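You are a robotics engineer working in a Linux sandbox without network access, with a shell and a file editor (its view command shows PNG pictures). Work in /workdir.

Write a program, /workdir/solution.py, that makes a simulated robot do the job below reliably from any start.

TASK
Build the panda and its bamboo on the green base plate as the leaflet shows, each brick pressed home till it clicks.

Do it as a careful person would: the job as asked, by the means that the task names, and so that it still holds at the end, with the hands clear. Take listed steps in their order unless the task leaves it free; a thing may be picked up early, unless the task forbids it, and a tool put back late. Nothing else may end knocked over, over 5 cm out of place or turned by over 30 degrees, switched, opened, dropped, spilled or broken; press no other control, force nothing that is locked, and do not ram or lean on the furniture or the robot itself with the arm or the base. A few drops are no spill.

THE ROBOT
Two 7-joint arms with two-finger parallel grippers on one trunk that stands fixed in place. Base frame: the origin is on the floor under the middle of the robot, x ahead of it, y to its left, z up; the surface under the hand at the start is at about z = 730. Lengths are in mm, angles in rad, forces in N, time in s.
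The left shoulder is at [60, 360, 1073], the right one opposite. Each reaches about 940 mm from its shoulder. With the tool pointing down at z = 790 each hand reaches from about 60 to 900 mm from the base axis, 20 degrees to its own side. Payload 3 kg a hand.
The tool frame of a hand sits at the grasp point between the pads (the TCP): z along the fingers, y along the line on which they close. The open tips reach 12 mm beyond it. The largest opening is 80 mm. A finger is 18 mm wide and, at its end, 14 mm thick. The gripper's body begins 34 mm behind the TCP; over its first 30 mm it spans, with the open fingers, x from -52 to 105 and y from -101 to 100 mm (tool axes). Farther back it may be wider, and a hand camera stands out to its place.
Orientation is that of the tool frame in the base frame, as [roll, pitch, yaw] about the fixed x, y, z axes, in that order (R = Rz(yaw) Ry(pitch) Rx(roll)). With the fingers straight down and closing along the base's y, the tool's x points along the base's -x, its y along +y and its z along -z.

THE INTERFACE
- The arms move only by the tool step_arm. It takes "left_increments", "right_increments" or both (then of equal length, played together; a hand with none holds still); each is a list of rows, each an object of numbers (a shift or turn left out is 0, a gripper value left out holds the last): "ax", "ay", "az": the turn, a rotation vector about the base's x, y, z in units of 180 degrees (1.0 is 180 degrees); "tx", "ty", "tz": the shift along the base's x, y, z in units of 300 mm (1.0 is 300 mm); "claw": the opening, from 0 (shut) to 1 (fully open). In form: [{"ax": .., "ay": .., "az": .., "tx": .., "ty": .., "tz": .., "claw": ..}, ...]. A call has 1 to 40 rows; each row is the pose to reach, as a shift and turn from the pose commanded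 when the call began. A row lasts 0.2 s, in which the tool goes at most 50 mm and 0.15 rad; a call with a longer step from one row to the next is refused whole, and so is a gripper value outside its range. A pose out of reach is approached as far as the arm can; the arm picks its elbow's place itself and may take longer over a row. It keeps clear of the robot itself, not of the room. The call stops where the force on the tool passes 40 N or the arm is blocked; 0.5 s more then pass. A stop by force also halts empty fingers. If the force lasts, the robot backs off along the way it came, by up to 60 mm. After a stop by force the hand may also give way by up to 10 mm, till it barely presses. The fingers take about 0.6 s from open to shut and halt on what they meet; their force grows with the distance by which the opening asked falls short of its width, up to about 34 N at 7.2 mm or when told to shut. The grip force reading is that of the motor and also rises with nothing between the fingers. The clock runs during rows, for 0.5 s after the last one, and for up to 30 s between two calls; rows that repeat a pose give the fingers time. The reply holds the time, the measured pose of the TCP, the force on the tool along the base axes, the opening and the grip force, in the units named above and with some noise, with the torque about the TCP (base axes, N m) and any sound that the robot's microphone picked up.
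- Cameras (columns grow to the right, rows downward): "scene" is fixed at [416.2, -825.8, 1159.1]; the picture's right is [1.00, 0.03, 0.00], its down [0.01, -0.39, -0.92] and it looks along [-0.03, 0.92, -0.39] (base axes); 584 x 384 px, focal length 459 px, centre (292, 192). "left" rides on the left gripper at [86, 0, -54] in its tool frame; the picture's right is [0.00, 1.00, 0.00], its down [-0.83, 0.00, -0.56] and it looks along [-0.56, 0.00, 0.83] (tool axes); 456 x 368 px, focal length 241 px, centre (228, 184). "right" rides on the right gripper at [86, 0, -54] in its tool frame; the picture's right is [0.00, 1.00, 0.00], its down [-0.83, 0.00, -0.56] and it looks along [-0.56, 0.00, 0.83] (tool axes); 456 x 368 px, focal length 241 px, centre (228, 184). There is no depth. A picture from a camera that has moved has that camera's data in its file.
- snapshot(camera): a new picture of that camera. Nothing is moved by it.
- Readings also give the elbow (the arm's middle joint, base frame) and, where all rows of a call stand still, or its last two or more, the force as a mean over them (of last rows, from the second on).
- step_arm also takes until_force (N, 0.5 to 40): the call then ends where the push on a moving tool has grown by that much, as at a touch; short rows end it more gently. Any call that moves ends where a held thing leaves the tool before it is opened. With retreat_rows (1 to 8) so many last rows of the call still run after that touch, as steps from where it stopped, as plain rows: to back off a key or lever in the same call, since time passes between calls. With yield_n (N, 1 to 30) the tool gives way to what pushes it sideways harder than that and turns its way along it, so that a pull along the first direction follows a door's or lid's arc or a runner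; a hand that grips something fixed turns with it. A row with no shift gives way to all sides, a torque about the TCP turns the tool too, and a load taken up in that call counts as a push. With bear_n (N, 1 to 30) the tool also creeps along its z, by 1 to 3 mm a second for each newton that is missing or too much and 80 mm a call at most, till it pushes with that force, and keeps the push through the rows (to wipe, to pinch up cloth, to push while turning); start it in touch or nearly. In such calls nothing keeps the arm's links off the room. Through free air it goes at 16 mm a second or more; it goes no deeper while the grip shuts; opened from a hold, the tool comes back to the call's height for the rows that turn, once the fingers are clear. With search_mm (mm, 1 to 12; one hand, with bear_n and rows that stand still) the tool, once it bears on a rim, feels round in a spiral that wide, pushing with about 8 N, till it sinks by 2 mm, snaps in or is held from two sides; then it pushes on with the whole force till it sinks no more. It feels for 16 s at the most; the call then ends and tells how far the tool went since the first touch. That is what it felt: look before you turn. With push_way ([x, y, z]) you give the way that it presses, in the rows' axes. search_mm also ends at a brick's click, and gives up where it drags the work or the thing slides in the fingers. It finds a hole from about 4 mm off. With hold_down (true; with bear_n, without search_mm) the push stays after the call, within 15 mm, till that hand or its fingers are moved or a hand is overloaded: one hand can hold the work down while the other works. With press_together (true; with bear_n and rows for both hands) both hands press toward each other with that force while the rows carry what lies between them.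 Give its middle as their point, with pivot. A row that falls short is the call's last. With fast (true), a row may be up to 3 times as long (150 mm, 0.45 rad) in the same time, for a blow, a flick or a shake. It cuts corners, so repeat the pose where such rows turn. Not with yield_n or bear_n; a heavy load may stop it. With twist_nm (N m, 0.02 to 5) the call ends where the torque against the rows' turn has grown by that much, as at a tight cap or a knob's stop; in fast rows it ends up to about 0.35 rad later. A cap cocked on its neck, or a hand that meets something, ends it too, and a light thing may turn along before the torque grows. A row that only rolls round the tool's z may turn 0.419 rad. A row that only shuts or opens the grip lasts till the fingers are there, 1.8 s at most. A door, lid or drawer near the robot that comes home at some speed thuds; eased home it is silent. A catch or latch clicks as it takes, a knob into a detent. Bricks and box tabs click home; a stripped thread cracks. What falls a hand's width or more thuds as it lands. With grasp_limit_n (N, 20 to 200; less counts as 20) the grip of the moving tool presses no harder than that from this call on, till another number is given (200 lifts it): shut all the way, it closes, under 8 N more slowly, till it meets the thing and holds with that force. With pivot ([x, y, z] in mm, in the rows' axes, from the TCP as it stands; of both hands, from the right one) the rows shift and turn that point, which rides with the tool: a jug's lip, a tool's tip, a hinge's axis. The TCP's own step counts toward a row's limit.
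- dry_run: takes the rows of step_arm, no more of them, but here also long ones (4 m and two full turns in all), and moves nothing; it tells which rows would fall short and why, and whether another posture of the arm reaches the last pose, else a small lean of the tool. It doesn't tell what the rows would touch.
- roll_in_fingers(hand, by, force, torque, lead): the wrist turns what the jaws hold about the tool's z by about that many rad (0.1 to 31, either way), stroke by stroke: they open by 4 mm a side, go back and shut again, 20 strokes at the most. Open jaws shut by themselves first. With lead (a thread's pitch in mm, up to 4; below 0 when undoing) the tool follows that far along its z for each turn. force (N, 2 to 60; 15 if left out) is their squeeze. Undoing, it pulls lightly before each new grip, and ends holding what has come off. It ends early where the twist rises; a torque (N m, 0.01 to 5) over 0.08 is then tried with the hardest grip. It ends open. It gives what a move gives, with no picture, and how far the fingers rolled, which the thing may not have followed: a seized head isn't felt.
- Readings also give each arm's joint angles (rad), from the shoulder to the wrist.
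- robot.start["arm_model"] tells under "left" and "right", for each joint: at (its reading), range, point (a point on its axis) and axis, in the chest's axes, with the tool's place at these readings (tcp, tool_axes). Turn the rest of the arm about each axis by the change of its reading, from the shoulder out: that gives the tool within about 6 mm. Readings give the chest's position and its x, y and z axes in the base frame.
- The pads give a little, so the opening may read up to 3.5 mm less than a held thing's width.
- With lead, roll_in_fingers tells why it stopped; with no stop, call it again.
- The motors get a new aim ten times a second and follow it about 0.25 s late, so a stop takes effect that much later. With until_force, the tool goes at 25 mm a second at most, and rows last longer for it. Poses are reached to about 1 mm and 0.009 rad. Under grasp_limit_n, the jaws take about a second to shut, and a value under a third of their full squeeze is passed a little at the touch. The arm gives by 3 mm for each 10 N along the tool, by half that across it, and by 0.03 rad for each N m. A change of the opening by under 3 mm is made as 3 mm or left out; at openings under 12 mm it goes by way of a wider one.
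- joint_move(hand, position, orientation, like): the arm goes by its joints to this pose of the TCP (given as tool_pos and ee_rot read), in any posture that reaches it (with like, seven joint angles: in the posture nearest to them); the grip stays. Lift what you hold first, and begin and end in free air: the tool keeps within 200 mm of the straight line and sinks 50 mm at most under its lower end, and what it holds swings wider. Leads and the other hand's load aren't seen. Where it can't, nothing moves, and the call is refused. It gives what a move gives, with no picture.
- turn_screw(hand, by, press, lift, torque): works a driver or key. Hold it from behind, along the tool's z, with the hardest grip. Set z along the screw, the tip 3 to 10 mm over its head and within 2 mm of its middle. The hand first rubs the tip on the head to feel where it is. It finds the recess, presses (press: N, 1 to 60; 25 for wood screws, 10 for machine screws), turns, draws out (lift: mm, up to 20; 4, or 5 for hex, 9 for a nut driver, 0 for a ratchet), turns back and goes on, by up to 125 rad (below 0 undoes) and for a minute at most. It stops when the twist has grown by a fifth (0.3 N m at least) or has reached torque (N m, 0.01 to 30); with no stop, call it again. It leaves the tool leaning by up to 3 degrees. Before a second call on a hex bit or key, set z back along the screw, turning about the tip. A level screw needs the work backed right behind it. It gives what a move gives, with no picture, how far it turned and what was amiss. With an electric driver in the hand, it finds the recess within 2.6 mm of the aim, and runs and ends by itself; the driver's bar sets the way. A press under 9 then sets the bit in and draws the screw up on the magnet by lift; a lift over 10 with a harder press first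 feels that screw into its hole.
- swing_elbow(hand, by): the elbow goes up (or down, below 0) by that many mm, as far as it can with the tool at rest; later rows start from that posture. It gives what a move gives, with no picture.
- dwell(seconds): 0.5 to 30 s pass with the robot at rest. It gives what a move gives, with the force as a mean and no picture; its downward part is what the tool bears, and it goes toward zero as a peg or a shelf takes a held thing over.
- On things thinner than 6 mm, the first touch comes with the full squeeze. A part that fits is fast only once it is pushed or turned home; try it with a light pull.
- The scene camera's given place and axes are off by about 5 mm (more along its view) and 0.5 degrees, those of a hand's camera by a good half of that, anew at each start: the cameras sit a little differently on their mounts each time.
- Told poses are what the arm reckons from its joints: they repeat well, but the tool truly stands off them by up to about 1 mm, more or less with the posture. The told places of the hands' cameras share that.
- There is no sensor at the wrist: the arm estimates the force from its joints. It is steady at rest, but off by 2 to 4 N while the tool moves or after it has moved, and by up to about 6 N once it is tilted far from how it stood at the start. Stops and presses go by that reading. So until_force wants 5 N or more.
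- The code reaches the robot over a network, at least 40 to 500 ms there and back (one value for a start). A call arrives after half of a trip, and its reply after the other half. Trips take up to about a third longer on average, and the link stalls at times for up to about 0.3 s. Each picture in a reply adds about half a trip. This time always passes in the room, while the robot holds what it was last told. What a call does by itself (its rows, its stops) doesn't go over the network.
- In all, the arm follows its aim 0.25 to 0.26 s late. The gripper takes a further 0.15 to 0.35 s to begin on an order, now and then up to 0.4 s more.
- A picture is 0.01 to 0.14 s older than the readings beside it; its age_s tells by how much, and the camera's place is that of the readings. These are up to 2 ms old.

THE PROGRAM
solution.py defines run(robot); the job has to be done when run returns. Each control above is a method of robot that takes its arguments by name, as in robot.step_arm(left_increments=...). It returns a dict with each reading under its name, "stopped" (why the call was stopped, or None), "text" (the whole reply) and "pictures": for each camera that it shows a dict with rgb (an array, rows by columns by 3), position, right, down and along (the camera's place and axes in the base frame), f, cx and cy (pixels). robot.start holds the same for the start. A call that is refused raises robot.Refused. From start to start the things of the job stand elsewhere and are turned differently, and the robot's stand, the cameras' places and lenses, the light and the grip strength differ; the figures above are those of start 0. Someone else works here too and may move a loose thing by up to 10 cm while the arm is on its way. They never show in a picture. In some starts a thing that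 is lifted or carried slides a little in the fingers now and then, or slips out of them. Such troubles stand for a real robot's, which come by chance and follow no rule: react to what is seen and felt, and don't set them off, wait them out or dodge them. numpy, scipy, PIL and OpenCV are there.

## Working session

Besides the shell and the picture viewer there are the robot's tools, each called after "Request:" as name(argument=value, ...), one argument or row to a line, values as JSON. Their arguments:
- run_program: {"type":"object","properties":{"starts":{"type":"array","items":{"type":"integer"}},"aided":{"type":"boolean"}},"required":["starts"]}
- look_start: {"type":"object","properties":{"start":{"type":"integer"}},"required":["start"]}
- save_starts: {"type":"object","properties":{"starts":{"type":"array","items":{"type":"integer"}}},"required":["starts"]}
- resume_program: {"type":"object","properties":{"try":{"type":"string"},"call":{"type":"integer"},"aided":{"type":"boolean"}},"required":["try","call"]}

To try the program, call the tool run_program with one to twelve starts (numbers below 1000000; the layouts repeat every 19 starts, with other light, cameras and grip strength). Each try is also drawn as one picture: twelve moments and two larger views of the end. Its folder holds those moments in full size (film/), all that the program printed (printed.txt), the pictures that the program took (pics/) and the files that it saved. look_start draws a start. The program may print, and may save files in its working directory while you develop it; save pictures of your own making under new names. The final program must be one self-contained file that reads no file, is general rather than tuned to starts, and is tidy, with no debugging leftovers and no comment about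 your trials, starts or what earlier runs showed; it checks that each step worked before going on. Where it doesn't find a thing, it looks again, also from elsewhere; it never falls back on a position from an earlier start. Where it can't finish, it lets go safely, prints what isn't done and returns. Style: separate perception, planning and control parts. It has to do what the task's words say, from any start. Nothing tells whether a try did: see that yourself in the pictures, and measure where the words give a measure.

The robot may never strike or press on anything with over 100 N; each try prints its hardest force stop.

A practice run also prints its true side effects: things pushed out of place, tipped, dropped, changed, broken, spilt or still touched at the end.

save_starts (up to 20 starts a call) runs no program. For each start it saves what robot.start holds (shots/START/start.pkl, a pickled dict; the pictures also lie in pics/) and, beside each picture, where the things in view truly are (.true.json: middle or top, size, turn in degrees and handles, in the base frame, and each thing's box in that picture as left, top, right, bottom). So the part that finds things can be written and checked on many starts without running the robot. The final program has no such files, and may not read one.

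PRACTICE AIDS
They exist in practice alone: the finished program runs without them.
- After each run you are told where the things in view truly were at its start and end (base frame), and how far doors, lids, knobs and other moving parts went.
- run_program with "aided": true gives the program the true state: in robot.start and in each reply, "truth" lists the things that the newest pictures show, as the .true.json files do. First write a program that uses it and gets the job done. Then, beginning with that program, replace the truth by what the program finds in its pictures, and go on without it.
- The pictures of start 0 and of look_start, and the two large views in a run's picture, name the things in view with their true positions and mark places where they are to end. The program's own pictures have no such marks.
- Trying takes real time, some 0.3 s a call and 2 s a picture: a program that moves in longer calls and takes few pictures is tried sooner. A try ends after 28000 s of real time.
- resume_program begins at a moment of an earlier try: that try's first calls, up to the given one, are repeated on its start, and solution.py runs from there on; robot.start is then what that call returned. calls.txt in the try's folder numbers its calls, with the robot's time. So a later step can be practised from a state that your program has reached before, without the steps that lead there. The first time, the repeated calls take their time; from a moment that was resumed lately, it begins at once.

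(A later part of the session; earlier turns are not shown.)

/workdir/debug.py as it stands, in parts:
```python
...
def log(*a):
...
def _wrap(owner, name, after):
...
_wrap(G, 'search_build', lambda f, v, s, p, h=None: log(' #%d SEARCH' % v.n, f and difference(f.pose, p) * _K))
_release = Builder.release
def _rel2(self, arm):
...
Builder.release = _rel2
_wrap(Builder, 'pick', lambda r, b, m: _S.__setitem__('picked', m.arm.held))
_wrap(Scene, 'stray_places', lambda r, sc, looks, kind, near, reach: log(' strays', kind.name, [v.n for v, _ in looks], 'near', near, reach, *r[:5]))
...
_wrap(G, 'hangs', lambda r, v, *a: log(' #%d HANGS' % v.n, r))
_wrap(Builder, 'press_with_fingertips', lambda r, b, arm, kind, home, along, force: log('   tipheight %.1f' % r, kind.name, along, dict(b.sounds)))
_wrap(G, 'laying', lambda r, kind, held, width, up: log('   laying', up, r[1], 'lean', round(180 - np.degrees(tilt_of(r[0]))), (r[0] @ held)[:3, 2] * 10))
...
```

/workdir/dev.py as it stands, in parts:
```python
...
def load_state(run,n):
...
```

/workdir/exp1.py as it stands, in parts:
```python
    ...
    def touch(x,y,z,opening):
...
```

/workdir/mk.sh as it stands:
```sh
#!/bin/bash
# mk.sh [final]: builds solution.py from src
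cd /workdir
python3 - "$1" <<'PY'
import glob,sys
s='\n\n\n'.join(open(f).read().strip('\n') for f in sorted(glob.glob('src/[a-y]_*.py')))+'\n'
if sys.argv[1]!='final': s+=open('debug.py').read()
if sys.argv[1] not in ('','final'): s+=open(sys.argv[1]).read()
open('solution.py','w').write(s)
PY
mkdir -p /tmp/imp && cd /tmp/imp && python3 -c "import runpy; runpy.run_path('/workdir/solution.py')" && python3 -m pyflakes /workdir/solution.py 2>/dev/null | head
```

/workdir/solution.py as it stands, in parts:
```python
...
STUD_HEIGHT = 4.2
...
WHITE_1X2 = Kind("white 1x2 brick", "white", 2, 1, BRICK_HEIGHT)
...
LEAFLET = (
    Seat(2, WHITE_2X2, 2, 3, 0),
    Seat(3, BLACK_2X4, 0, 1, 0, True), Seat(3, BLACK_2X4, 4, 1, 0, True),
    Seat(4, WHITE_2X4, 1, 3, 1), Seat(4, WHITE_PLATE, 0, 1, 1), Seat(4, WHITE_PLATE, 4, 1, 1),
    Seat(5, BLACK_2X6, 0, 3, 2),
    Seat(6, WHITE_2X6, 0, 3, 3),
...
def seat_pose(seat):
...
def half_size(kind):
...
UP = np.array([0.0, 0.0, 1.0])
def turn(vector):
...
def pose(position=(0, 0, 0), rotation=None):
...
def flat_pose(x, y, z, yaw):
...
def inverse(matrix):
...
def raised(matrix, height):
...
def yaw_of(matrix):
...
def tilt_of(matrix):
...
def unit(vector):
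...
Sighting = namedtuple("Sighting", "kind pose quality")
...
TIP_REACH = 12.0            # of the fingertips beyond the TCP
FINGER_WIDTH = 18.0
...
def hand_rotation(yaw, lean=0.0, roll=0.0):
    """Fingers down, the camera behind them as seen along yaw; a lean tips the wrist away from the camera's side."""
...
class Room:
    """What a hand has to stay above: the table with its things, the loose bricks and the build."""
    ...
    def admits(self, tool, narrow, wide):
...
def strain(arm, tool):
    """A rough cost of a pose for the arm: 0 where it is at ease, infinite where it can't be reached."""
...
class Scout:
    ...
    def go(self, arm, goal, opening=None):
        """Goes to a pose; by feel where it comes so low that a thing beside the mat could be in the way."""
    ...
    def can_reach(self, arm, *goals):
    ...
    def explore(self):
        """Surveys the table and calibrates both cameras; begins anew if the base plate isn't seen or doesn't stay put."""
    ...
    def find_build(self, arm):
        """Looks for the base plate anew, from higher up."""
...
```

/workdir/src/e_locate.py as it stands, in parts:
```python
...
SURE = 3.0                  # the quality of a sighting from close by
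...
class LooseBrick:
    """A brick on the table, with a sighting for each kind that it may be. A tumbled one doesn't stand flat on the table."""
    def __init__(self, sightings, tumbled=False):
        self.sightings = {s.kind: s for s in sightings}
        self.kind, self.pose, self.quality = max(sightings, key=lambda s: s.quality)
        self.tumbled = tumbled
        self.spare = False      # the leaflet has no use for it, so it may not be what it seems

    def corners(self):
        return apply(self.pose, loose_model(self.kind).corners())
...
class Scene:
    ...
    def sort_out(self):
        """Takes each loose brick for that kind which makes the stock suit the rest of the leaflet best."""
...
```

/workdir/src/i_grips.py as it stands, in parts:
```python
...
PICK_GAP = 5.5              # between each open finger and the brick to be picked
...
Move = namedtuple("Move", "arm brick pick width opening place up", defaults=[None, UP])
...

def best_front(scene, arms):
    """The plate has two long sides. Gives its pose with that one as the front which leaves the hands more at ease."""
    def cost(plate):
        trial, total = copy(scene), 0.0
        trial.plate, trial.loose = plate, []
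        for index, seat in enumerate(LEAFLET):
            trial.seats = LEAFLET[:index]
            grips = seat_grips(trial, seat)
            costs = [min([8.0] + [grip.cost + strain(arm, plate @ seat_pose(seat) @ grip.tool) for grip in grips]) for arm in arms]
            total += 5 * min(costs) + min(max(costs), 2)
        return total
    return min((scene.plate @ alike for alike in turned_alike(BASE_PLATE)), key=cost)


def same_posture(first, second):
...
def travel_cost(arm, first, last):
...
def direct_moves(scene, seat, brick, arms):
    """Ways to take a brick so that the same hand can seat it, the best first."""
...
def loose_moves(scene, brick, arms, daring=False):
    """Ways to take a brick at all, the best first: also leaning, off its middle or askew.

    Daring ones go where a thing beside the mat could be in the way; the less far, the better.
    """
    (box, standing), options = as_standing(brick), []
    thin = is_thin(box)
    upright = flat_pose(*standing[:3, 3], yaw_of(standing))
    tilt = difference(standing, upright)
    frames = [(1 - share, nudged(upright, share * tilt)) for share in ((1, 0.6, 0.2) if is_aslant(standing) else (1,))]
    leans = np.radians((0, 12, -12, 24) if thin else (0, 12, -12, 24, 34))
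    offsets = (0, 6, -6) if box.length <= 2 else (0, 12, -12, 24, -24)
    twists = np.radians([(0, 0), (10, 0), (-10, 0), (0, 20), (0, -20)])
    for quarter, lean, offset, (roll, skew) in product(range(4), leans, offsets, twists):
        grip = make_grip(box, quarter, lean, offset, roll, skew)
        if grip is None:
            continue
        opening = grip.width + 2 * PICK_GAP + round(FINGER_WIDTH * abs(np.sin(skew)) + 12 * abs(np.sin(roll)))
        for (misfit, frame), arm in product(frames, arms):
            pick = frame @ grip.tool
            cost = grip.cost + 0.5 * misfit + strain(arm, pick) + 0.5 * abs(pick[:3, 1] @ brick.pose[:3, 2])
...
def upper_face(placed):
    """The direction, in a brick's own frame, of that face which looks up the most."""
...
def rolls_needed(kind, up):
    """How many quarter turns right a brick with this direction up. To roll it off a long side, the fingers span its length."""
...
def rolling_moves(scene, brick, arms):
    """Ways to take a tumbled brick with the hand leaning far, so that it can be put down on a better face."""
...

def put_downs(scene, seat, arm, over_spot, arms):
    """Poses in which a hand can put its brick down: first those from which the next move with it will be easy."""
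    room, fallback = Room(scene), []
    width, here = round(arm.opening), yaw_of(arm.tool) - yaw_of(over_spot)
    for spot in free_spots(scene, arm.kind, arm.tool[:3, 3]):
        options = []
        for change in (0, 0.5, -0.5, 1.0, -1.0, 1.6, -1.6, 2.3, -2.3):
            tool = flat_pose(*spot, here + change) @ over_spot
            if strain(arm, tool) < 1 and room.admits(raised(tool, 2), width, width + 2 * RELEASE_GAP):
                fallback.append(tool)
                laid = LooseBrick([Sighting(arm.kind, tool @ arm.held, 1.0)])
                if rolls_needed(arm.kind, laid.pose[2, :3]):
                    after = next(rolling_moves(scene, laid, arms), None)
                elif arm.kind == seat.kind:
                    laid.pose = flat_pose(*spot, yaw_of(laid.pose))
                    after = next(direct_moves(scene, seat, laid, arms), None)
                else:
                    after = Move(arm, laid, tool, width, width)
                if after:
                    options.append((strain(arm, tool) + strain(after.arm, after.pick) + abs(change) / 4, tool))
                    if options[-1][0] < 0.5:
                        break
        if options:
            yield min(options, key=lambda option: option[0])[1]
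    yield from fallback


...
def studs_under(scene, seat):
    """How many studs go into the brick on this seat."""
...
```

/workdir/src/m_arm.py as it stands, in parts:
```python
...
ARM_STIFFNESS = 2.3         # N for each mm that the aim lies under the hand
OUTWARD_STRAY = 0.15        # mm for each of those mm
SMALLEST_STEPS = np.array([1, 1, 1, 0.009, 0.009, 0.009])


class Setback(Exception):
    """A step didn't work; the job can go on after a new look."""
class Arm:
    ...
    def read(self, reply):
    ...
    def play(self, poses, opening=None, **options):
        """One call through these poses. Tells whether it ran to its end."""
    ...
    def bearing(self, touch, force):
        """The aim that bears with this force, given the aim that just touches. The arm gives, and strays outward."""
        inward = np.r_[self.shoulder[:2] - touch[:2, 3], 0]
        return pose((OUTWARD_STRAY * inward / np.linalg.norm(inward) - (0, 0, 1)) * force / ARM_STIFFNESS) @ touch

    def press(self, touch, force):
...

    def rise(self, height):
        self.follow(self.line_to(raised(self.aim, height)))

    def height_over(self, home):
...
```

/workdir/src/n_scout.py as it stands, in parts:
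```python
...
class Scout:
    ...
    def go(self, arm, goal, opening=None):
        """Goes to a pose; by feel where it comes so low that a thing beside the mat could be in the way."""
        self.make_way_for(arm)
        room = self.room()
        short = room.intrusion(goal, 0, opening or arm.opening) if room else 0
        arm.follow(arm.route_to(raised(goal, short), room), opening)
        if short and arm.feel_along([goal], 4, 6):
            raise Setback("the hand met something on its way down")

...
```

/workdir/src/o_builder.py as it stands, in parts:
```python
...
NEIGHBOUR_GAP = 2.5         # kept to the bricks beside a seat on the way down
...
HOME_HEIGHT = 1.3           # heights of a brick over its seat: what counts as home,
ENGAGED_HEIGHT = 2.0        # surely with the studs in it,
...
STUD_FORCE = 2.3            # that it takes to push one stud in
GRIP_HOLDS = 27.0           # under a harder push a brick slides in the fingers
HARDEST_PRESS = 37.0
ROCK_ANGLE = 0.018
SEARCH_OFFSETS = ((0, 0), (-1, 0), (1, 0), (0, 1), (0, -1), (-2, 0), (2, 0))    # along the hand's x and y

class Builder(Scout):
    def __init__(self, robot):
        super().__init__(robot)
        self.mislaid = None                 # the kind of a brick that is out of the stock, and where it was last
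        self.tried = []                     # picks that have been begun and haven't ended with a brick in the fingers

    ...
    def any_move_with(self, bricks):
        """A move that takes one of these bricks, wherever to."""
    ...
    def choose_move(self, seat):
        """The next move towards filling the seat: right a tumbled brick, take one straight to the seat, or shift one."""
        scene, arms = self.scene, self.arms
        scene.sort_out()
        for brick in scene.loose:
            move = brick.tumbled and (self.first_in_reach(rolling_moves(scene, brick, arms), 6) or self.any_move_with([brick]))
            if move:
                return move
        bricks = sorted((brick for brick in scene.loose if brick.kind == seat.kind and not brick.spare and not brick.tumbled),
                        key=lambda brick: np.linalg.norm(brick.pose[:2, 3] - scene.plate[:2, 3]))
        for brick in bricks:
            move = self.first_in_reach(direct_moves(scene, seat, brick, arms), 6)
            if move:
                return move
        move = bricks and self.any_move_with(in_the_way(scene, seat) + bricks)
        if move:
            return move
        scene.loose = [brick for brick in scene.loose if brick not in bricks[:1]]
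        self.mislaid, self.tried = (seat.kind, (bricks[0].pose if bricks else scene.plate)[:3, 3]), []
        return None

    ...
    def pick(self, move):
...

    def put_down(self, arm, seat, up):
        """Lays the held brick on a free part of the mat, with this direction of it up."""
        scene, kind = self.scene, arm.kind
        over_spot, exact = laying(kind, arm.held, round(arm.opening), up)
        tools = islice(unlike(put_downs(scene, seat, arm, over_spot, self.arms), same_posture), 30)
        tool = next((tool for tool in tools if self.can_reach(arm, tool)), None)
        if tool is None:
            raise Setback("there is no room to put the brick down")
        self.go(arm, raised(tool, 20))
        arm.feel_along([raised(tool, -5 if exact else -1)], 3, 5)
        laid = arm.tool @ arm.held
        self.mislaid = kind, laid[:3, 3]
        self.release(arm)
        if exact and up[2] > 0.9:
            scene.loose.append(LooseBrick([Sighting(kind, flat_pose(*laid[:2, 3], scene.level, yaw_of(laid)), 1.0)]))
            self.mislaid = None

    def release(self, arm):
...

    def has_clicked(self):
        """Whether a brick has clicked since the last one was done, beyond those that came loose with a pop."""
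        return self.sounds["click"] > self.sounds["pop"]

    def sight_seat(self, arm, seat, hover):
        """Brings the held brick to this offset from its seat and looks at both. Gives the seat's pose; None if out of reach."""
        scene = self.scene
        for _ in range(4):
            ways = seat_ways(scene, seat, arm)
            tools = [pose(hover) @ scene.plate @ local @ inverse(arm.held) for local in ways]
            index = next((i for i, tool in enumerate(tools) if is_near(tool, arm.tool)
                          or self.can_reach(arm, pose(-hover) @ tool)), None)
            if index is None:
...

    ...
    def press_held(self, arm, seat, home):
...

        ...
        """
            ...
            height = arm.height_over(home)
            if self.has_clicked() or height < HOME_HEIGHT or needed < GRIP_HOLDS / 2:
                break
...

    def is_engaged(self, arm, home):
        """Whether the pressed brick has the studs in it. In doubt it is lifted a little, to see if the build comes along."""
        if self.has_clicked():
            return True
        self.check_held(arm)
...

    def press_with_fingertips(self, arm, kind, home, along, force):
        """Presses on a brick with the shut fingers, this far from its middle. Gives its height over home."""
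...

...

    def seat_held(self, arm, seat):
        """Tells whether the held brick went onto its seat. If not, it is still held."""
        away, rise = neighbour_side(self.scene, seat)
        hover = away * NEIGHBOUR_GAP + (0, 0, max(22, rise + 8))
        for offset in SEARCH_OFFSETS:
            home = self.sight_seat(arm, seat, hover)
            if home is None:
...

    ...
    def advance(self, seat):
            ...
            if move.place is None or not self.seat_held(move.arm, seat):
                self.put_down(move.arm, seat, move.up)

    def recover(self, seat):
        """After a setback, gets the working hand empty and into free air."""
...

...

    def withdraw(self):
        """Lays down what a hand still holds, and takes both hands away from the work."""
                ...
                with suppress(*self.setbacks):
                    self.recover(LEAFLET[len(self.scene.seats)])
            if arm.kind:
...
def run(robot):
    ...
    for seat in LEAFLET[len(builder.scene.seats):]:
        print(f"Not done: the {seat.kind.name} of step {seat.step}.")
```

```bash
cd /workdir && for d in runs/0[12][0-9]*; do [ -f $d/log.txt ] && grep -n "SETBACK.*slipped" $d/log.txt | cut -d: -f1 | while read n; do echo "#### $d $(head -$n $d/log.txt | grep '== seat' | tail -1 | cut -c1-34)"; (head -$n $d/log.txt | grep "identify" | tail -1;  sed -n "$((n-3)),$((n-1))p" $d/log.txt; tail -n +$n $d/log.txt | grep -m1 "stray fit") | sed 's/  */ /g' | cut -c1-150; done; done 2>/dev/null
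```

```text
#### runs/022_start4  283.7 == seat 5 white 2x2 plate c
 287.4 #38 identify white 2x2 plate -> 0.81 [521.2 301.3 736.1] [-1.6 -0.8 -0.2 -0. 0.1 -2.3]
 291.1 feel 7 free left [-0.3 -0. -0.2] F [1.5 0.4 0.9] w 43.0
 293.1 fingers 0 30.8
 296.0 STOP stopped in row 8 (left hand): the held thing left the tool; the commanded pose is now the measured one
#### runs/022_start4  474.2 == seat 10 black 1x2 brick 
 478.6 #60 identify black 1x2 brick -> 0.60 [415.2 397.8 736.2] [ -1. -0.2 -0. -0.1 0.1 -74.2]
 482.3 feel 7 free left [ 0.9 0.4 -0.1] F [1. 0.3 1.4] w 42.8
 484.3 fingers 0 30.8
 486.7 STOP stopped in row 6 (left hand): the held thing left the tool; the commanded pose is now the measured one
#### runs/023_start10  188.1 == seat 4 white 2x2 plate c
 199.7 #22 identify white 2x2 plate -> 0.75 [749.3 139.6 734.6] [-0.3 0.1 -0.3 1.9 18. 24.9]
 205.2 fingers 0 30.8
 205.2 laying [-0. -0. 1.] True lean 0 [-0. 0. 10.]
 208.1 STOP stopped in row 10 (left hand): the held thing left the tool; the commanded pose is now the measured one
 234.1 stray fit white 2x2 plate [566.9 42.2 747. ] ('1.21', array([567.3, 41.7, 738.7]), 'z', array([ 0.1, -0. , 10. ]))
#### runs/023_start11  299.5 == seat 7 white 2x6 brick c
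 303.2 #40 identify white 2x6 brick -> 0.79 [ 360.7 -208.7 735.9] [ 0.3 0.7 -0.2 0.1 -0.3 -0.1]
 306.6 feel 7 free left [-0.1 -0.4 -0.1] F [-0.3 -0.2 0.1] w 42.8
 308.0 fingers 0 30.8
 310.7 STOP stopped in row 7 (left hand): the held thing left the tool; the commanded pose is now the measured one
 343.0 stray fit white 2x6 brick [ 365.5 -148.4 757.7] ('1.20', array([ 365.5, -147.8, 745.1]), 'z', array([ 0. , 0.1, 10. ]))
#### runs/023_start11  421.8 == seat 9 black 1x2 brick c
 431.8 #51 identify black 1x2 brick -> 0.72 [257.8 422.1 735.7] [-0.8 -1.9 0.1 -0.1 0.2 31.1]
 435.1 feel 7 free left [-0.4 0.7 -0.3] F [ 0.1 0. -0.3] w 42.8
 437.0 fingers 0 30.8
 439.6 STOP stopped in row 7 (left hand): the held thing left the tool; the commanded pose is now the measured one
 476.1 stray fit black 1x2 brick [288.2 348.4 747. ] ('0.99', array([288.9, 349.3, 745.3]), 'z', array([ 0.1, 0.2, 10. ]))
#### runs/023_start13  202.0 == seat 4 white 2x2 plate c
 204.6 #26 identify white 2x2 plate -> 0.83 [640.4 305.7 736.6] [-0.5 -1.5 -0.1 0. 0.1 1. ]
 207.6 feel 7 free left [ 0.1 0.4 -0.2] F [-0.9 -1.3 2.3] w 43.0
 209.3 fingers 0 31.0
 211.5 STOP stopped in row 8 (left hand): the held thing left the tool; the commanded pose is now the measured one
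 236.8 stray fit white 2x2 plate [582.3 198. 753.5] ('1.26', array([583.5, 197.8, 749.7]), 'z', array([ 6.5, -0.8, 7.6]))
#### runs/026_start21  251.3 == seat 5 white 2x2 plate c
 256.0 #29 identify white 2x2 plate -> [419.4 420.6 735.8] [ -0.1 -1.1 -0.5 -14. 12.4 -2.2]
 261.2 fingers 0 30.8
 261.2 laying [0. 0. 1.] True lean 0 [ 0. 0. 10.]
 269.5 STOP stopped in row 11 (left hand): the held thing left the tool; the commanded pose is now the measured one
 295.9 stray fit white 2x2 plate [423.6 149.7 747. ] ('1.27', array([423.9, 149.1, 739.4]), 'z', array([-0.1, 0.1, 10. ]))
#### runs/026_start31  602.6 == seat 16 green 2x2 brick 
 611.2 #64 identify green 2x2 brick -> [ 457.5 -388.3 736.5] [ 0.1 0.3 -0.3 0.1 0.1 2.5]
 614.5 feel 7 free left [-0.1 -0.7 -0.3] F [0.2 0.3 0.1] w 42.9
 615.9 fingers 0 30.8
 619.2 STOP stopped in row 12 (right hand): the held thing left the tool; the commanded pose is now the measured one
 647.0 stray fit green 2x2 brick [ 501.7 -246.3 749.5] ('1.16', array([ 502. , -245.9, 746.8]), 'z', array([ 0.2, -0.1, 10. ]))
```

```bash
cd /workdir && cp -r src /tmp/src_026 && python3 - <<'EOF'
def sub(f,a,b):
    s=open(f).read(); assert s.count(a)==1,(f,a,s.count(a)); open(f,'w').write(s.replace(a,b))
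def between(f,a,z,b):
    s=open(f).read(); i=s.index(a); j=s.index(z,i); open(f,'w').write(s[:i]+b+s[j:])
f='src/o_builder.py'
between(f,'    def has_clicked(self):','    def sight_seat','''    def clicks_owed(self):
        """How many seated bricks haven't clicked, or have come loose again with a pop. Below 0 once the held one clicks."""
        return len(self.scene.seats) + self.sounds["pop"] - self.sounds["click"]

''')
sub(f,'if self.has_clicked() or height < HOME_HEIGHT or needed','if self.clicks_owed() < 0 or height < HOME_HEIGHT or needed')
sub(f,'''        if self.has_clicked():
            return True''','''        if self.clicks_owed() < 0:
            return True''')
between(f,'    def press_with_fingertips','    def seat_held','''    def press_with_fingertips(self, arm, seat, extra):
        """Presses on a seated brick spot by spot, till it is down and no click is owed. Gives its height over the seat."""
        force = min(np.clip(STUD_FORCE * studs_under(self.scene, seat) + 8, 18, 32) + extra, HARDEST_PRESS)
        ways = (tools for tools in islice(pressing_ways(self.scene, seat, arm), 4)
                if same_posture(tools[0], arm.tool) or self.can_reach(arm, *tools))
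        height = None
        for tool in next(ways, ()):
            self.go(arm, raised(tool, 10), 0)
            arm.knead(tool, force)
            height = arm.tool[2, 3] - tool[2, 3]
            arm.rise(12)
            if self.clicks_owed() <= 0 and height < HOME_HEIGHT:
                break
        return height

    def press_home(self, arm, seat, home):
        """Lets go of a brick that is on its studs. Unless it has clicked and is down, the fingertips press it home."""
        scene, height = self.scene, arm.height_over(home)
        scene.seats += (seat,)
        self.mislaid = None
        self.release(arm)
        for extra in (0, 7):
            if self.clicks_owed() > 0 or height > HOME_HEIGHT:
                felt = self.press_with_fingertips(arm, seat, extra)
                height = height if felt is None else felt
        if self.clicks_owed() > 0 and not -3 < height < ENGAGED_HEIGHT + 0.6:
            scene.seats, self.mislaid = scene.seats[:-1], (seat.kind, home[:3, 3])
            raise Setback("the brick didn't go onto its studs")

    def press_all_over(self, extra):
        """Presses on the bricks that lie open, the latest first, till the one that isn't home clicks."""
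        for seat in reversed(self.scene.seats):
            for arm in sorted(self.arms, key=lambda arm: arm.parked):
                if self.clicks_owed() <= 0 or self.press_with_fingertips(arm, seat, extra) is not None:
                    break

''')
sub(f,'''        hover = away * NEIGHBOUR_GAP + (0, 0, max(22, rise + 8))
''','''        hover = away * NEIGHBOUR_GAP + (0, 0, max(22, rise + 8))
        self.sounds["click"] += min(self.clicks_owed(), 0)
''')
between(f,'    def recover(self, seat):','    def withdraw','''    def recover(self):
        """After a setback, gets the working hand empty and into free air."""
        for arm in self.arms:
            if arm.kind:
                arm.rise(30)
                if arm.was_stopped:
                    self.find_build(arm)
                self.put_down(arm, upper_face(arm.tool @ arm.held))
            elif not arm.parked:
                if self.mislaid:
                    self.mislaid = self.mislaid[0], arm.tool[:3, 3]
                self.release(arm)
                if arm.was_stopped:
                    self.find_build(arm)
            arm.was_stopped = False
        self.upset = False

    def attempt(self, action, *arguments):
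        """Does a part of the job. A setback in it is made good before the next."""
        try:
            if self.upset:
                self.recover()
            action(*arguments)
        except self.setbacks as setback:
            print(f"Setback: {setback}.")
            self.upset = True

    def fill(self, seat):
        for _ in range(25):
            self.attempt(self.advance, seat)
            if seat in self.scene.seats:
                return
        raise Setback(f"the {seat.kind.name} of step {seat.step} couldn't be fitted")

    def build(self):
        self.explore()
        for seat in LEAFLET:
            self.fill(seat)
            for extra in (6, 12, 18) if seat is LEAFLET[-1] else (6,):
                if self.clicks_owed() > 0:
                    self.attempt(self.press_all_over, extra)

''')
sub(f,'self.recover(LEAFLET[len(self.scene.seats)])','self.recover()')
sub(f,'def put_down(self, arm, seat, up):','def put_down(self, arm, up):')
sub(f,'put_downs(scene, seat, arm, over_spot, self.arms)','put_downs(scene, arm, over_spot, self.arms)')
sub(f,'self.put_down(move.arm, seat, move.up)','self.put_down(move.arm, move.up)')
sub(f,'''            scene.loose.append(LooseBrick([Sighting(kind, flat_pose(*laid[:2, 3], scene.level, yaw_of(laid)), 1.0)]))
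''','''            scene.loose.append(LooseBrick([Sighting(kind, flat_pose(*laid[:2, 3], scene.level, yaw_of(laid)), SURE)]))
            scene.loose[-1].shifted = True
''')
sub(f,'''        self.tried = []                     # picks''','''        self.upset = False                  # by a setback that is yet to be made good
        self.tried = []                     # picks''')
sub(f,'''        bricks = sorted((brick for brick in scene.loose if brick.kind == seat.kind''','''        move = self.any_move_with(soon_shut_in(scene, arms))
        if move:
            return move
        bricks = sorted((brick for brick in scene.loose if brick.kind == seat.kind''')
sub(f,'''"""The next move towards filling the seat: right a tumbled brick, take one straight to the seat, or shift one."""''',
'''"""The next move towards filling the seat: right or clear away a brick, take one straight to the seat, or shift one."""''')
sub(f,'''        print(f"Not done: the {seat.kind.name} of step {seat.step}.")''','''        print(f"Not done: the {seat.kind.name} of step {seat.step}.")
    if builder.clicks_owed() > 0:
        print(f"Not done: the click of {builder.clicks_owed()} of the bricks that are in place.")''')
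sub(f,'HARDEST_PRESS = 37.0\nROCK_ANGLE = 0.018\n','HARDEST_PRESS = 36.0\nROCK_ANGLE = 0.018\n')
sub('src/e_locate.py','''        self.spare = False      # the leaflet has no use for it, so it may not be what it seems
''','''        self.spare = False      # the leaflet has no use for it, so it may not be what it seems
        self.shifted = False    # it lies where a hand has put it
''')
f='src/m_arm.py'
sub(f,'''        return pose((OUTWARD_STRAY * inward / np.linalg.norm(inward) - (0, 0, 1)) * force / ARM_STIFFNESS) @ touch
''','''        way = OUTWARD_STRAY * unit(inward) + LEANING_STRAY * touch[:3, 2] * (1, 1, 0) - UP
        return pose(way * force / ARM_STIFFNESS) @ touch
''')
sub(f,'''OUTWARD_STRAY = 0.15        # mm for each of those mm
''','''OUTWARD_STRAY = 0.15        # mm for each of those mm
LEANING_STRAY = 0.35        # the same along a leaning tool, for each rad
''')
sub(f,'''    def rise(self, height):''','''    def knead(self, touch, force):
        """Bears down with the fingertips and rocks them all round, so that each stud takes the push. Ends resting lightly."""
        tip = pose((0, 0, TIP_REACH))
        borne, rest = self.bearing(touch, force), raised(touch, -1.5)
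        way = [self.bearing(touch, force * share) for share in (0.25, 0.5, 0.75, 1)]
        rocked = [borne @ tip @ pose(rotation=turn(0.027 * np.array(corner))) @ inverse(tip)
                  for corner in ((1, 1, 0), (-1, 1, 0), (-1, -1, 0), (1, -1, 0)) for _ in range(2)]
        if not self.play([raised(touch, 5), raised(touch, 1), *way, *rocked, *way[::-1], rest, rest], until_force=38):
            self.play([raised(self.aim, -1.5)] * 2)

    def rise(self, height):''')
f='src/i_grips.py'
sub(f,'''def best_front(scene, arms):''','''def pressing_ways(scene, seat, arm):
    """Lists of poses in which the shut fingers rest on a seated brick, one spot after the other; the best list first.

    Leaning fingers touch with one edge, so they take each row of studs in turn.
    """
    room, options = Room(scene), []
    top = raised(scene.plate @ seat_pose(seat), seat.kind.height + STUD_HEIGHT)
    end = half_size(seat.kind)[0] - 20
    for yaw, lean in product(np.arange(4) * np.pi / 2, np.radians((0, -12, -21, 15))):
        rotation = hand_rotation(yaw, lean)
        edge = rotation @ (-np.sign(lean) * FINGER_WIDTH / 2, 0, TIP_REACH)
        tools = [top @ pose((along + row * np.cos(yaw), row * np.sin(yaw), 0) - edge, rotation)
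                 for along in ((0, end, -end) if end > 0 else (0,)) for row in ((7, -7) if lean else (0,))]
        free = [tool for tool in tools if strain(arm, tool) < np.inf and room.admits(raised(tool, 2), 0, 0)]
        if free:
            cost = 2 * (1 - len(free) / len(tools)) + 2 * abs(lean) + strain(arm, free[0]) + travel_cost(arm, arm.tool, free[0])
            options.append((cost, free))
    return [tools for _, tools in sorted(options, key=lambda option: option[0])]


def best_front(scene, arms):''')
sub(f,'''(0, 12, -12, 24) if thin else (0, 12, -12, 24, 34))''','''(0, 12, -12, 24) if thin else (0, 12, -12, -21, 24, 34))''')
sub(f,'''(0, 20), (0, -20)])''','''(0, 20), (0, -20), (0, 32), (0, -32)])''')
sub(f,'def put_downs(scene, seat, arm, over_spot, arms):','''def easy_move_later(scene, brick, arms):
    """A plain way to take the brick when its kind's last turn comes and the build has grown, or None."""
    later = copy(scene)
    later.seats = LEAFLET[:max(index for index, seat in enumerate(LEAFLET) if seat.kind == brick.kind)]
    move = next(loose_moves(later, brick, arms), None)
    is_plain = move and move.opening <= move.width + 2 * PICK_GAP and move.pick[2, 2] < -0.97 and strain(move.arm, move.pick) < 1
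    return move if is_plain else None


def soon_shut_in(scene, arms):
    """The loose bricks near the panda that its growing height would put out of easy reach."""
    panda, wanted = scene.plate @ seat_pose(max(LEAFLET, key=lambda seat: seat.kind.length)), LEAFLET[len(scene.seats)].kind
    return [brick for brick in scene.loose if not (brick.spare or brick.shifted or brick.kind == wanted)
            and np.linalg.norm((brick.pose - panda)[:2, 3]) < 170 and not easy_move_later(scene, brick, arms)]


def put_downs(scene, arm, over_spot, arms):''')
sub(f,'''    room, fallback = Room(scene), []
''','''    room, seat, fallback = Room(scene), LEAFLET[len(scene.seats)], []
''')
sub(f,'''                if rolls_needed(arm.kind, laid.pose[2, :3]):
                    after = next(rolling_moves(scene, laid, arms), None)
                elif arm.kind == seat.kind:
                    laid.pose = flat_pose(*spot, yaw_of(laid.pose))
                    after = next(direct_moves(scene, seat, laid, arms), None)
                else:
                    after = Move(arm, laid, tool, width, width)
''','''                if rolls_needed(arm.kind, laid.pose[2, :3]):
                    after = next(rolling_moves(scene, laid, arms), None)
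                else:
                    laid.pose = flat_pose(*spot, yaw_of(laid.pose))
                    after = (next(direct_moves(scene, seat, laid, arms), None) if arm.kind == seat.kind
                             else easy_move_later(scene, laid, arms))
''')
s=open('debug.py').read()
s=s.replace("""lambda r, b, arm, kind, home, along, force: log('   tipheight %.1f' % r, kind.name, along, dict(b.sounds)))""","""lambda r, b, arm, seat, extra: r is None or log('   tipheight %.1f' % r, LEAFLET.index(seat), extra, 'owed', b.clicks_owed()))
_wrap(Arm, 'knead', lambda r, arm, touch, force: log('   knead', force, (arm.tool - touch)[:3, 3], arm.force, 'lean', round(180 - np.degrees(tilt_of(touch)))))
_wrap(G, 'soon_shut_in', lambda r, sc, arms: r and log('   SHUTIN', [(b.kind.name, b.pose[:2, 3]) for b in r]))""")
i=s.index("_release = Builder.release"); j=s.index("_wrap(Builder, 'pick'")
s=s[:i]+s[j:]
open('debug.py','w').write(s)
s=open('st').read()
s=s.replace("        elif 'tipheight' in l: out+=w[2]\n","        elif 'tipheight' in l: out+='[%s]%s'%(w[3],w[2])\n        elif w[1]=='knead': out+=' k'\n        elif 'SHUTIN' in l: out+=' SHUTIN'\n")
s=s.replace("""r'.{5,8} [LR]( slid\\([^)]*\\))?( CLICK)? p\\([^)]*\\)( r\\S+)*( CLICK)?( r\\S+)?'""","""r'.{5,8}( [LR]-reloc down)? [LR]( slid\\([^)]*\\))?( p\\([^)]*\\)( r\\S+)* HANGF)?( CLICK)? p\\([^)]*\\)( r\\S+)*( HANGT p\\([^)]*\\))?( CLICK)?( r\\S+)?( k\\S+)?'""")
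open('st','w').write(s)
EOF
./mk.sh; grep -n "has_clicked" solution.py
cat > t.py <<'EOF'
exec(open('dev.py').read())
for run in ('026_start36','026_start19','026_start22','026_start25','026_start30','026_start37','026_start34'):
  for n in (1,6):
    sc,arms=load_state(run,n); sc.sort_out(); t=time.time()
    r=soon_shut_in(sc,arms)
    print(run,n,[(b.kind.name,b.pose[:2,3].round()) for b in r],'%.1f'%(time.time()-t))
sc,arms=load_state('026_start36',12); sc.sort_out()
for b in sc.loose:
    if b.kind==WHITE_1X2: print([(m.arm.side,round(180-np.degrees(tilt_of(m.pick))),m.opening,m.width) for m in islice(loose_moves(sc,b,arms),5)])
for run in ('026_start29','026_start22'):
  for n in (4,7,12,15,16,17,18):
    sc,arms=load_state(run,n); sc.seats=LEAFLET[:n+1]; t=time.time()
    print(run,n,[[(i,len(w[0]),round(180-np.degrees(tilt_of(w[0][0])))) for i,s in enumerate(sc.seats) for w in [pressing_ways(sc,s,a)] if w] for a in arms[1:]],'%.1f'%(time.time()-t))
EOF
python3 t.py
```

```text
026_start36 1 [('white 1x2 brick', array([667.,  18.]))] 1.6
026_start36 6 [('white 1x2 brick', array([667.,  18.]))] 1.7
026_start19 1 [] 0.0
026_start19 6 [] 0.0
026_start22 1 [] 0.8
026_start22 6 [] 0.6
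026_start25 1 [] 0.6
026_start25 6 [] 0.4
026_start30 1 [] 0.5
026_start30 6 [] 0.2
026_start37 1 [] 0.2
026_start37 6 [] 0.2
026_start34 1 [] 0.3
026_start34 6 [] 0.0
[('right', 21, np.float64(49.0), np.float64(32.0)), ('right', 21, np.float64(53.0), np.float64(32.0)), ('right', 23, np.float64(45.0), np.float64(32.0)), ('left', 21, np.float64(49.0), np.float64(32.0)), ('left', 23, np.float64(45.0), np.float64(32.0))]
026_start29 4 [[(2, 3, 15), (3, 3, 0), (4, 1, 0)]] 0.4
026_start29 7 [[(4, 1, 15), (5, 1, 15), (7, 3, 0)]] 0.8
026_start29 12 [[(8, 1, 0), (9, 1, 0), (10, 1, 0), (11, 1, 0), (12, 1, 0)]] 1.3
026_start29 15 [[(13, 1, 0), (14, 1, 0), (15, 1, 0)]] 1.7
026_start29 16 [[(13, 1, 0), (14, 1, 0), (15, 1, 0), (16, 2, 21)]] 1.9
026_start29 17 [[(13, 1, 0), (14, 1, 0), (15, 1, 0), (17, 2, 21)]] 2.0
026_start29 18 [[(13, 1, 0), (14, 1, 0), (15, 1, 0), (18, 2, 21)]] 2.1
026_start22 4 [[(2, 3, 15), (3, 3, 0), (4, 1, 0)]] 0.5
026_start22 7 [[(4, 1, 12), (5, 1, 12), (7, 3, 0)]] 0.9
026_start22 12 [[(8, 1, 0), (9, 1, 0), (10, 1, 0), (11, 1, 0), (12, 1, 0)]] 1.6
026_start22 15 [[(13, 1, 0), (14, 1, 0), (15, 1, 0)]] 2.3
026_start22 16 [[(13, 1, 0), (14, 1, 0), (15, 1, 0), (16, 2, 21)]] 2.4
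026_start22 17 [[(13, 1, 0), (14, 1, 0), (15, 1, 0), (17, 2, 21)]] 2.6
026_start22 18 [[(13, 1, 0), (14, 1, 0), (15, 1, 0), (18, 2, 21)]] 2.7
```

```bash
cd /workdir && sed -i 's/room.intrusion(goal, 0, opening or arm.opening)/room.intrusion(goal, 0, arm.opening if opening is None else opening)/' src/n_scout.py && ./mk.sh
```

```text
(no output)
```

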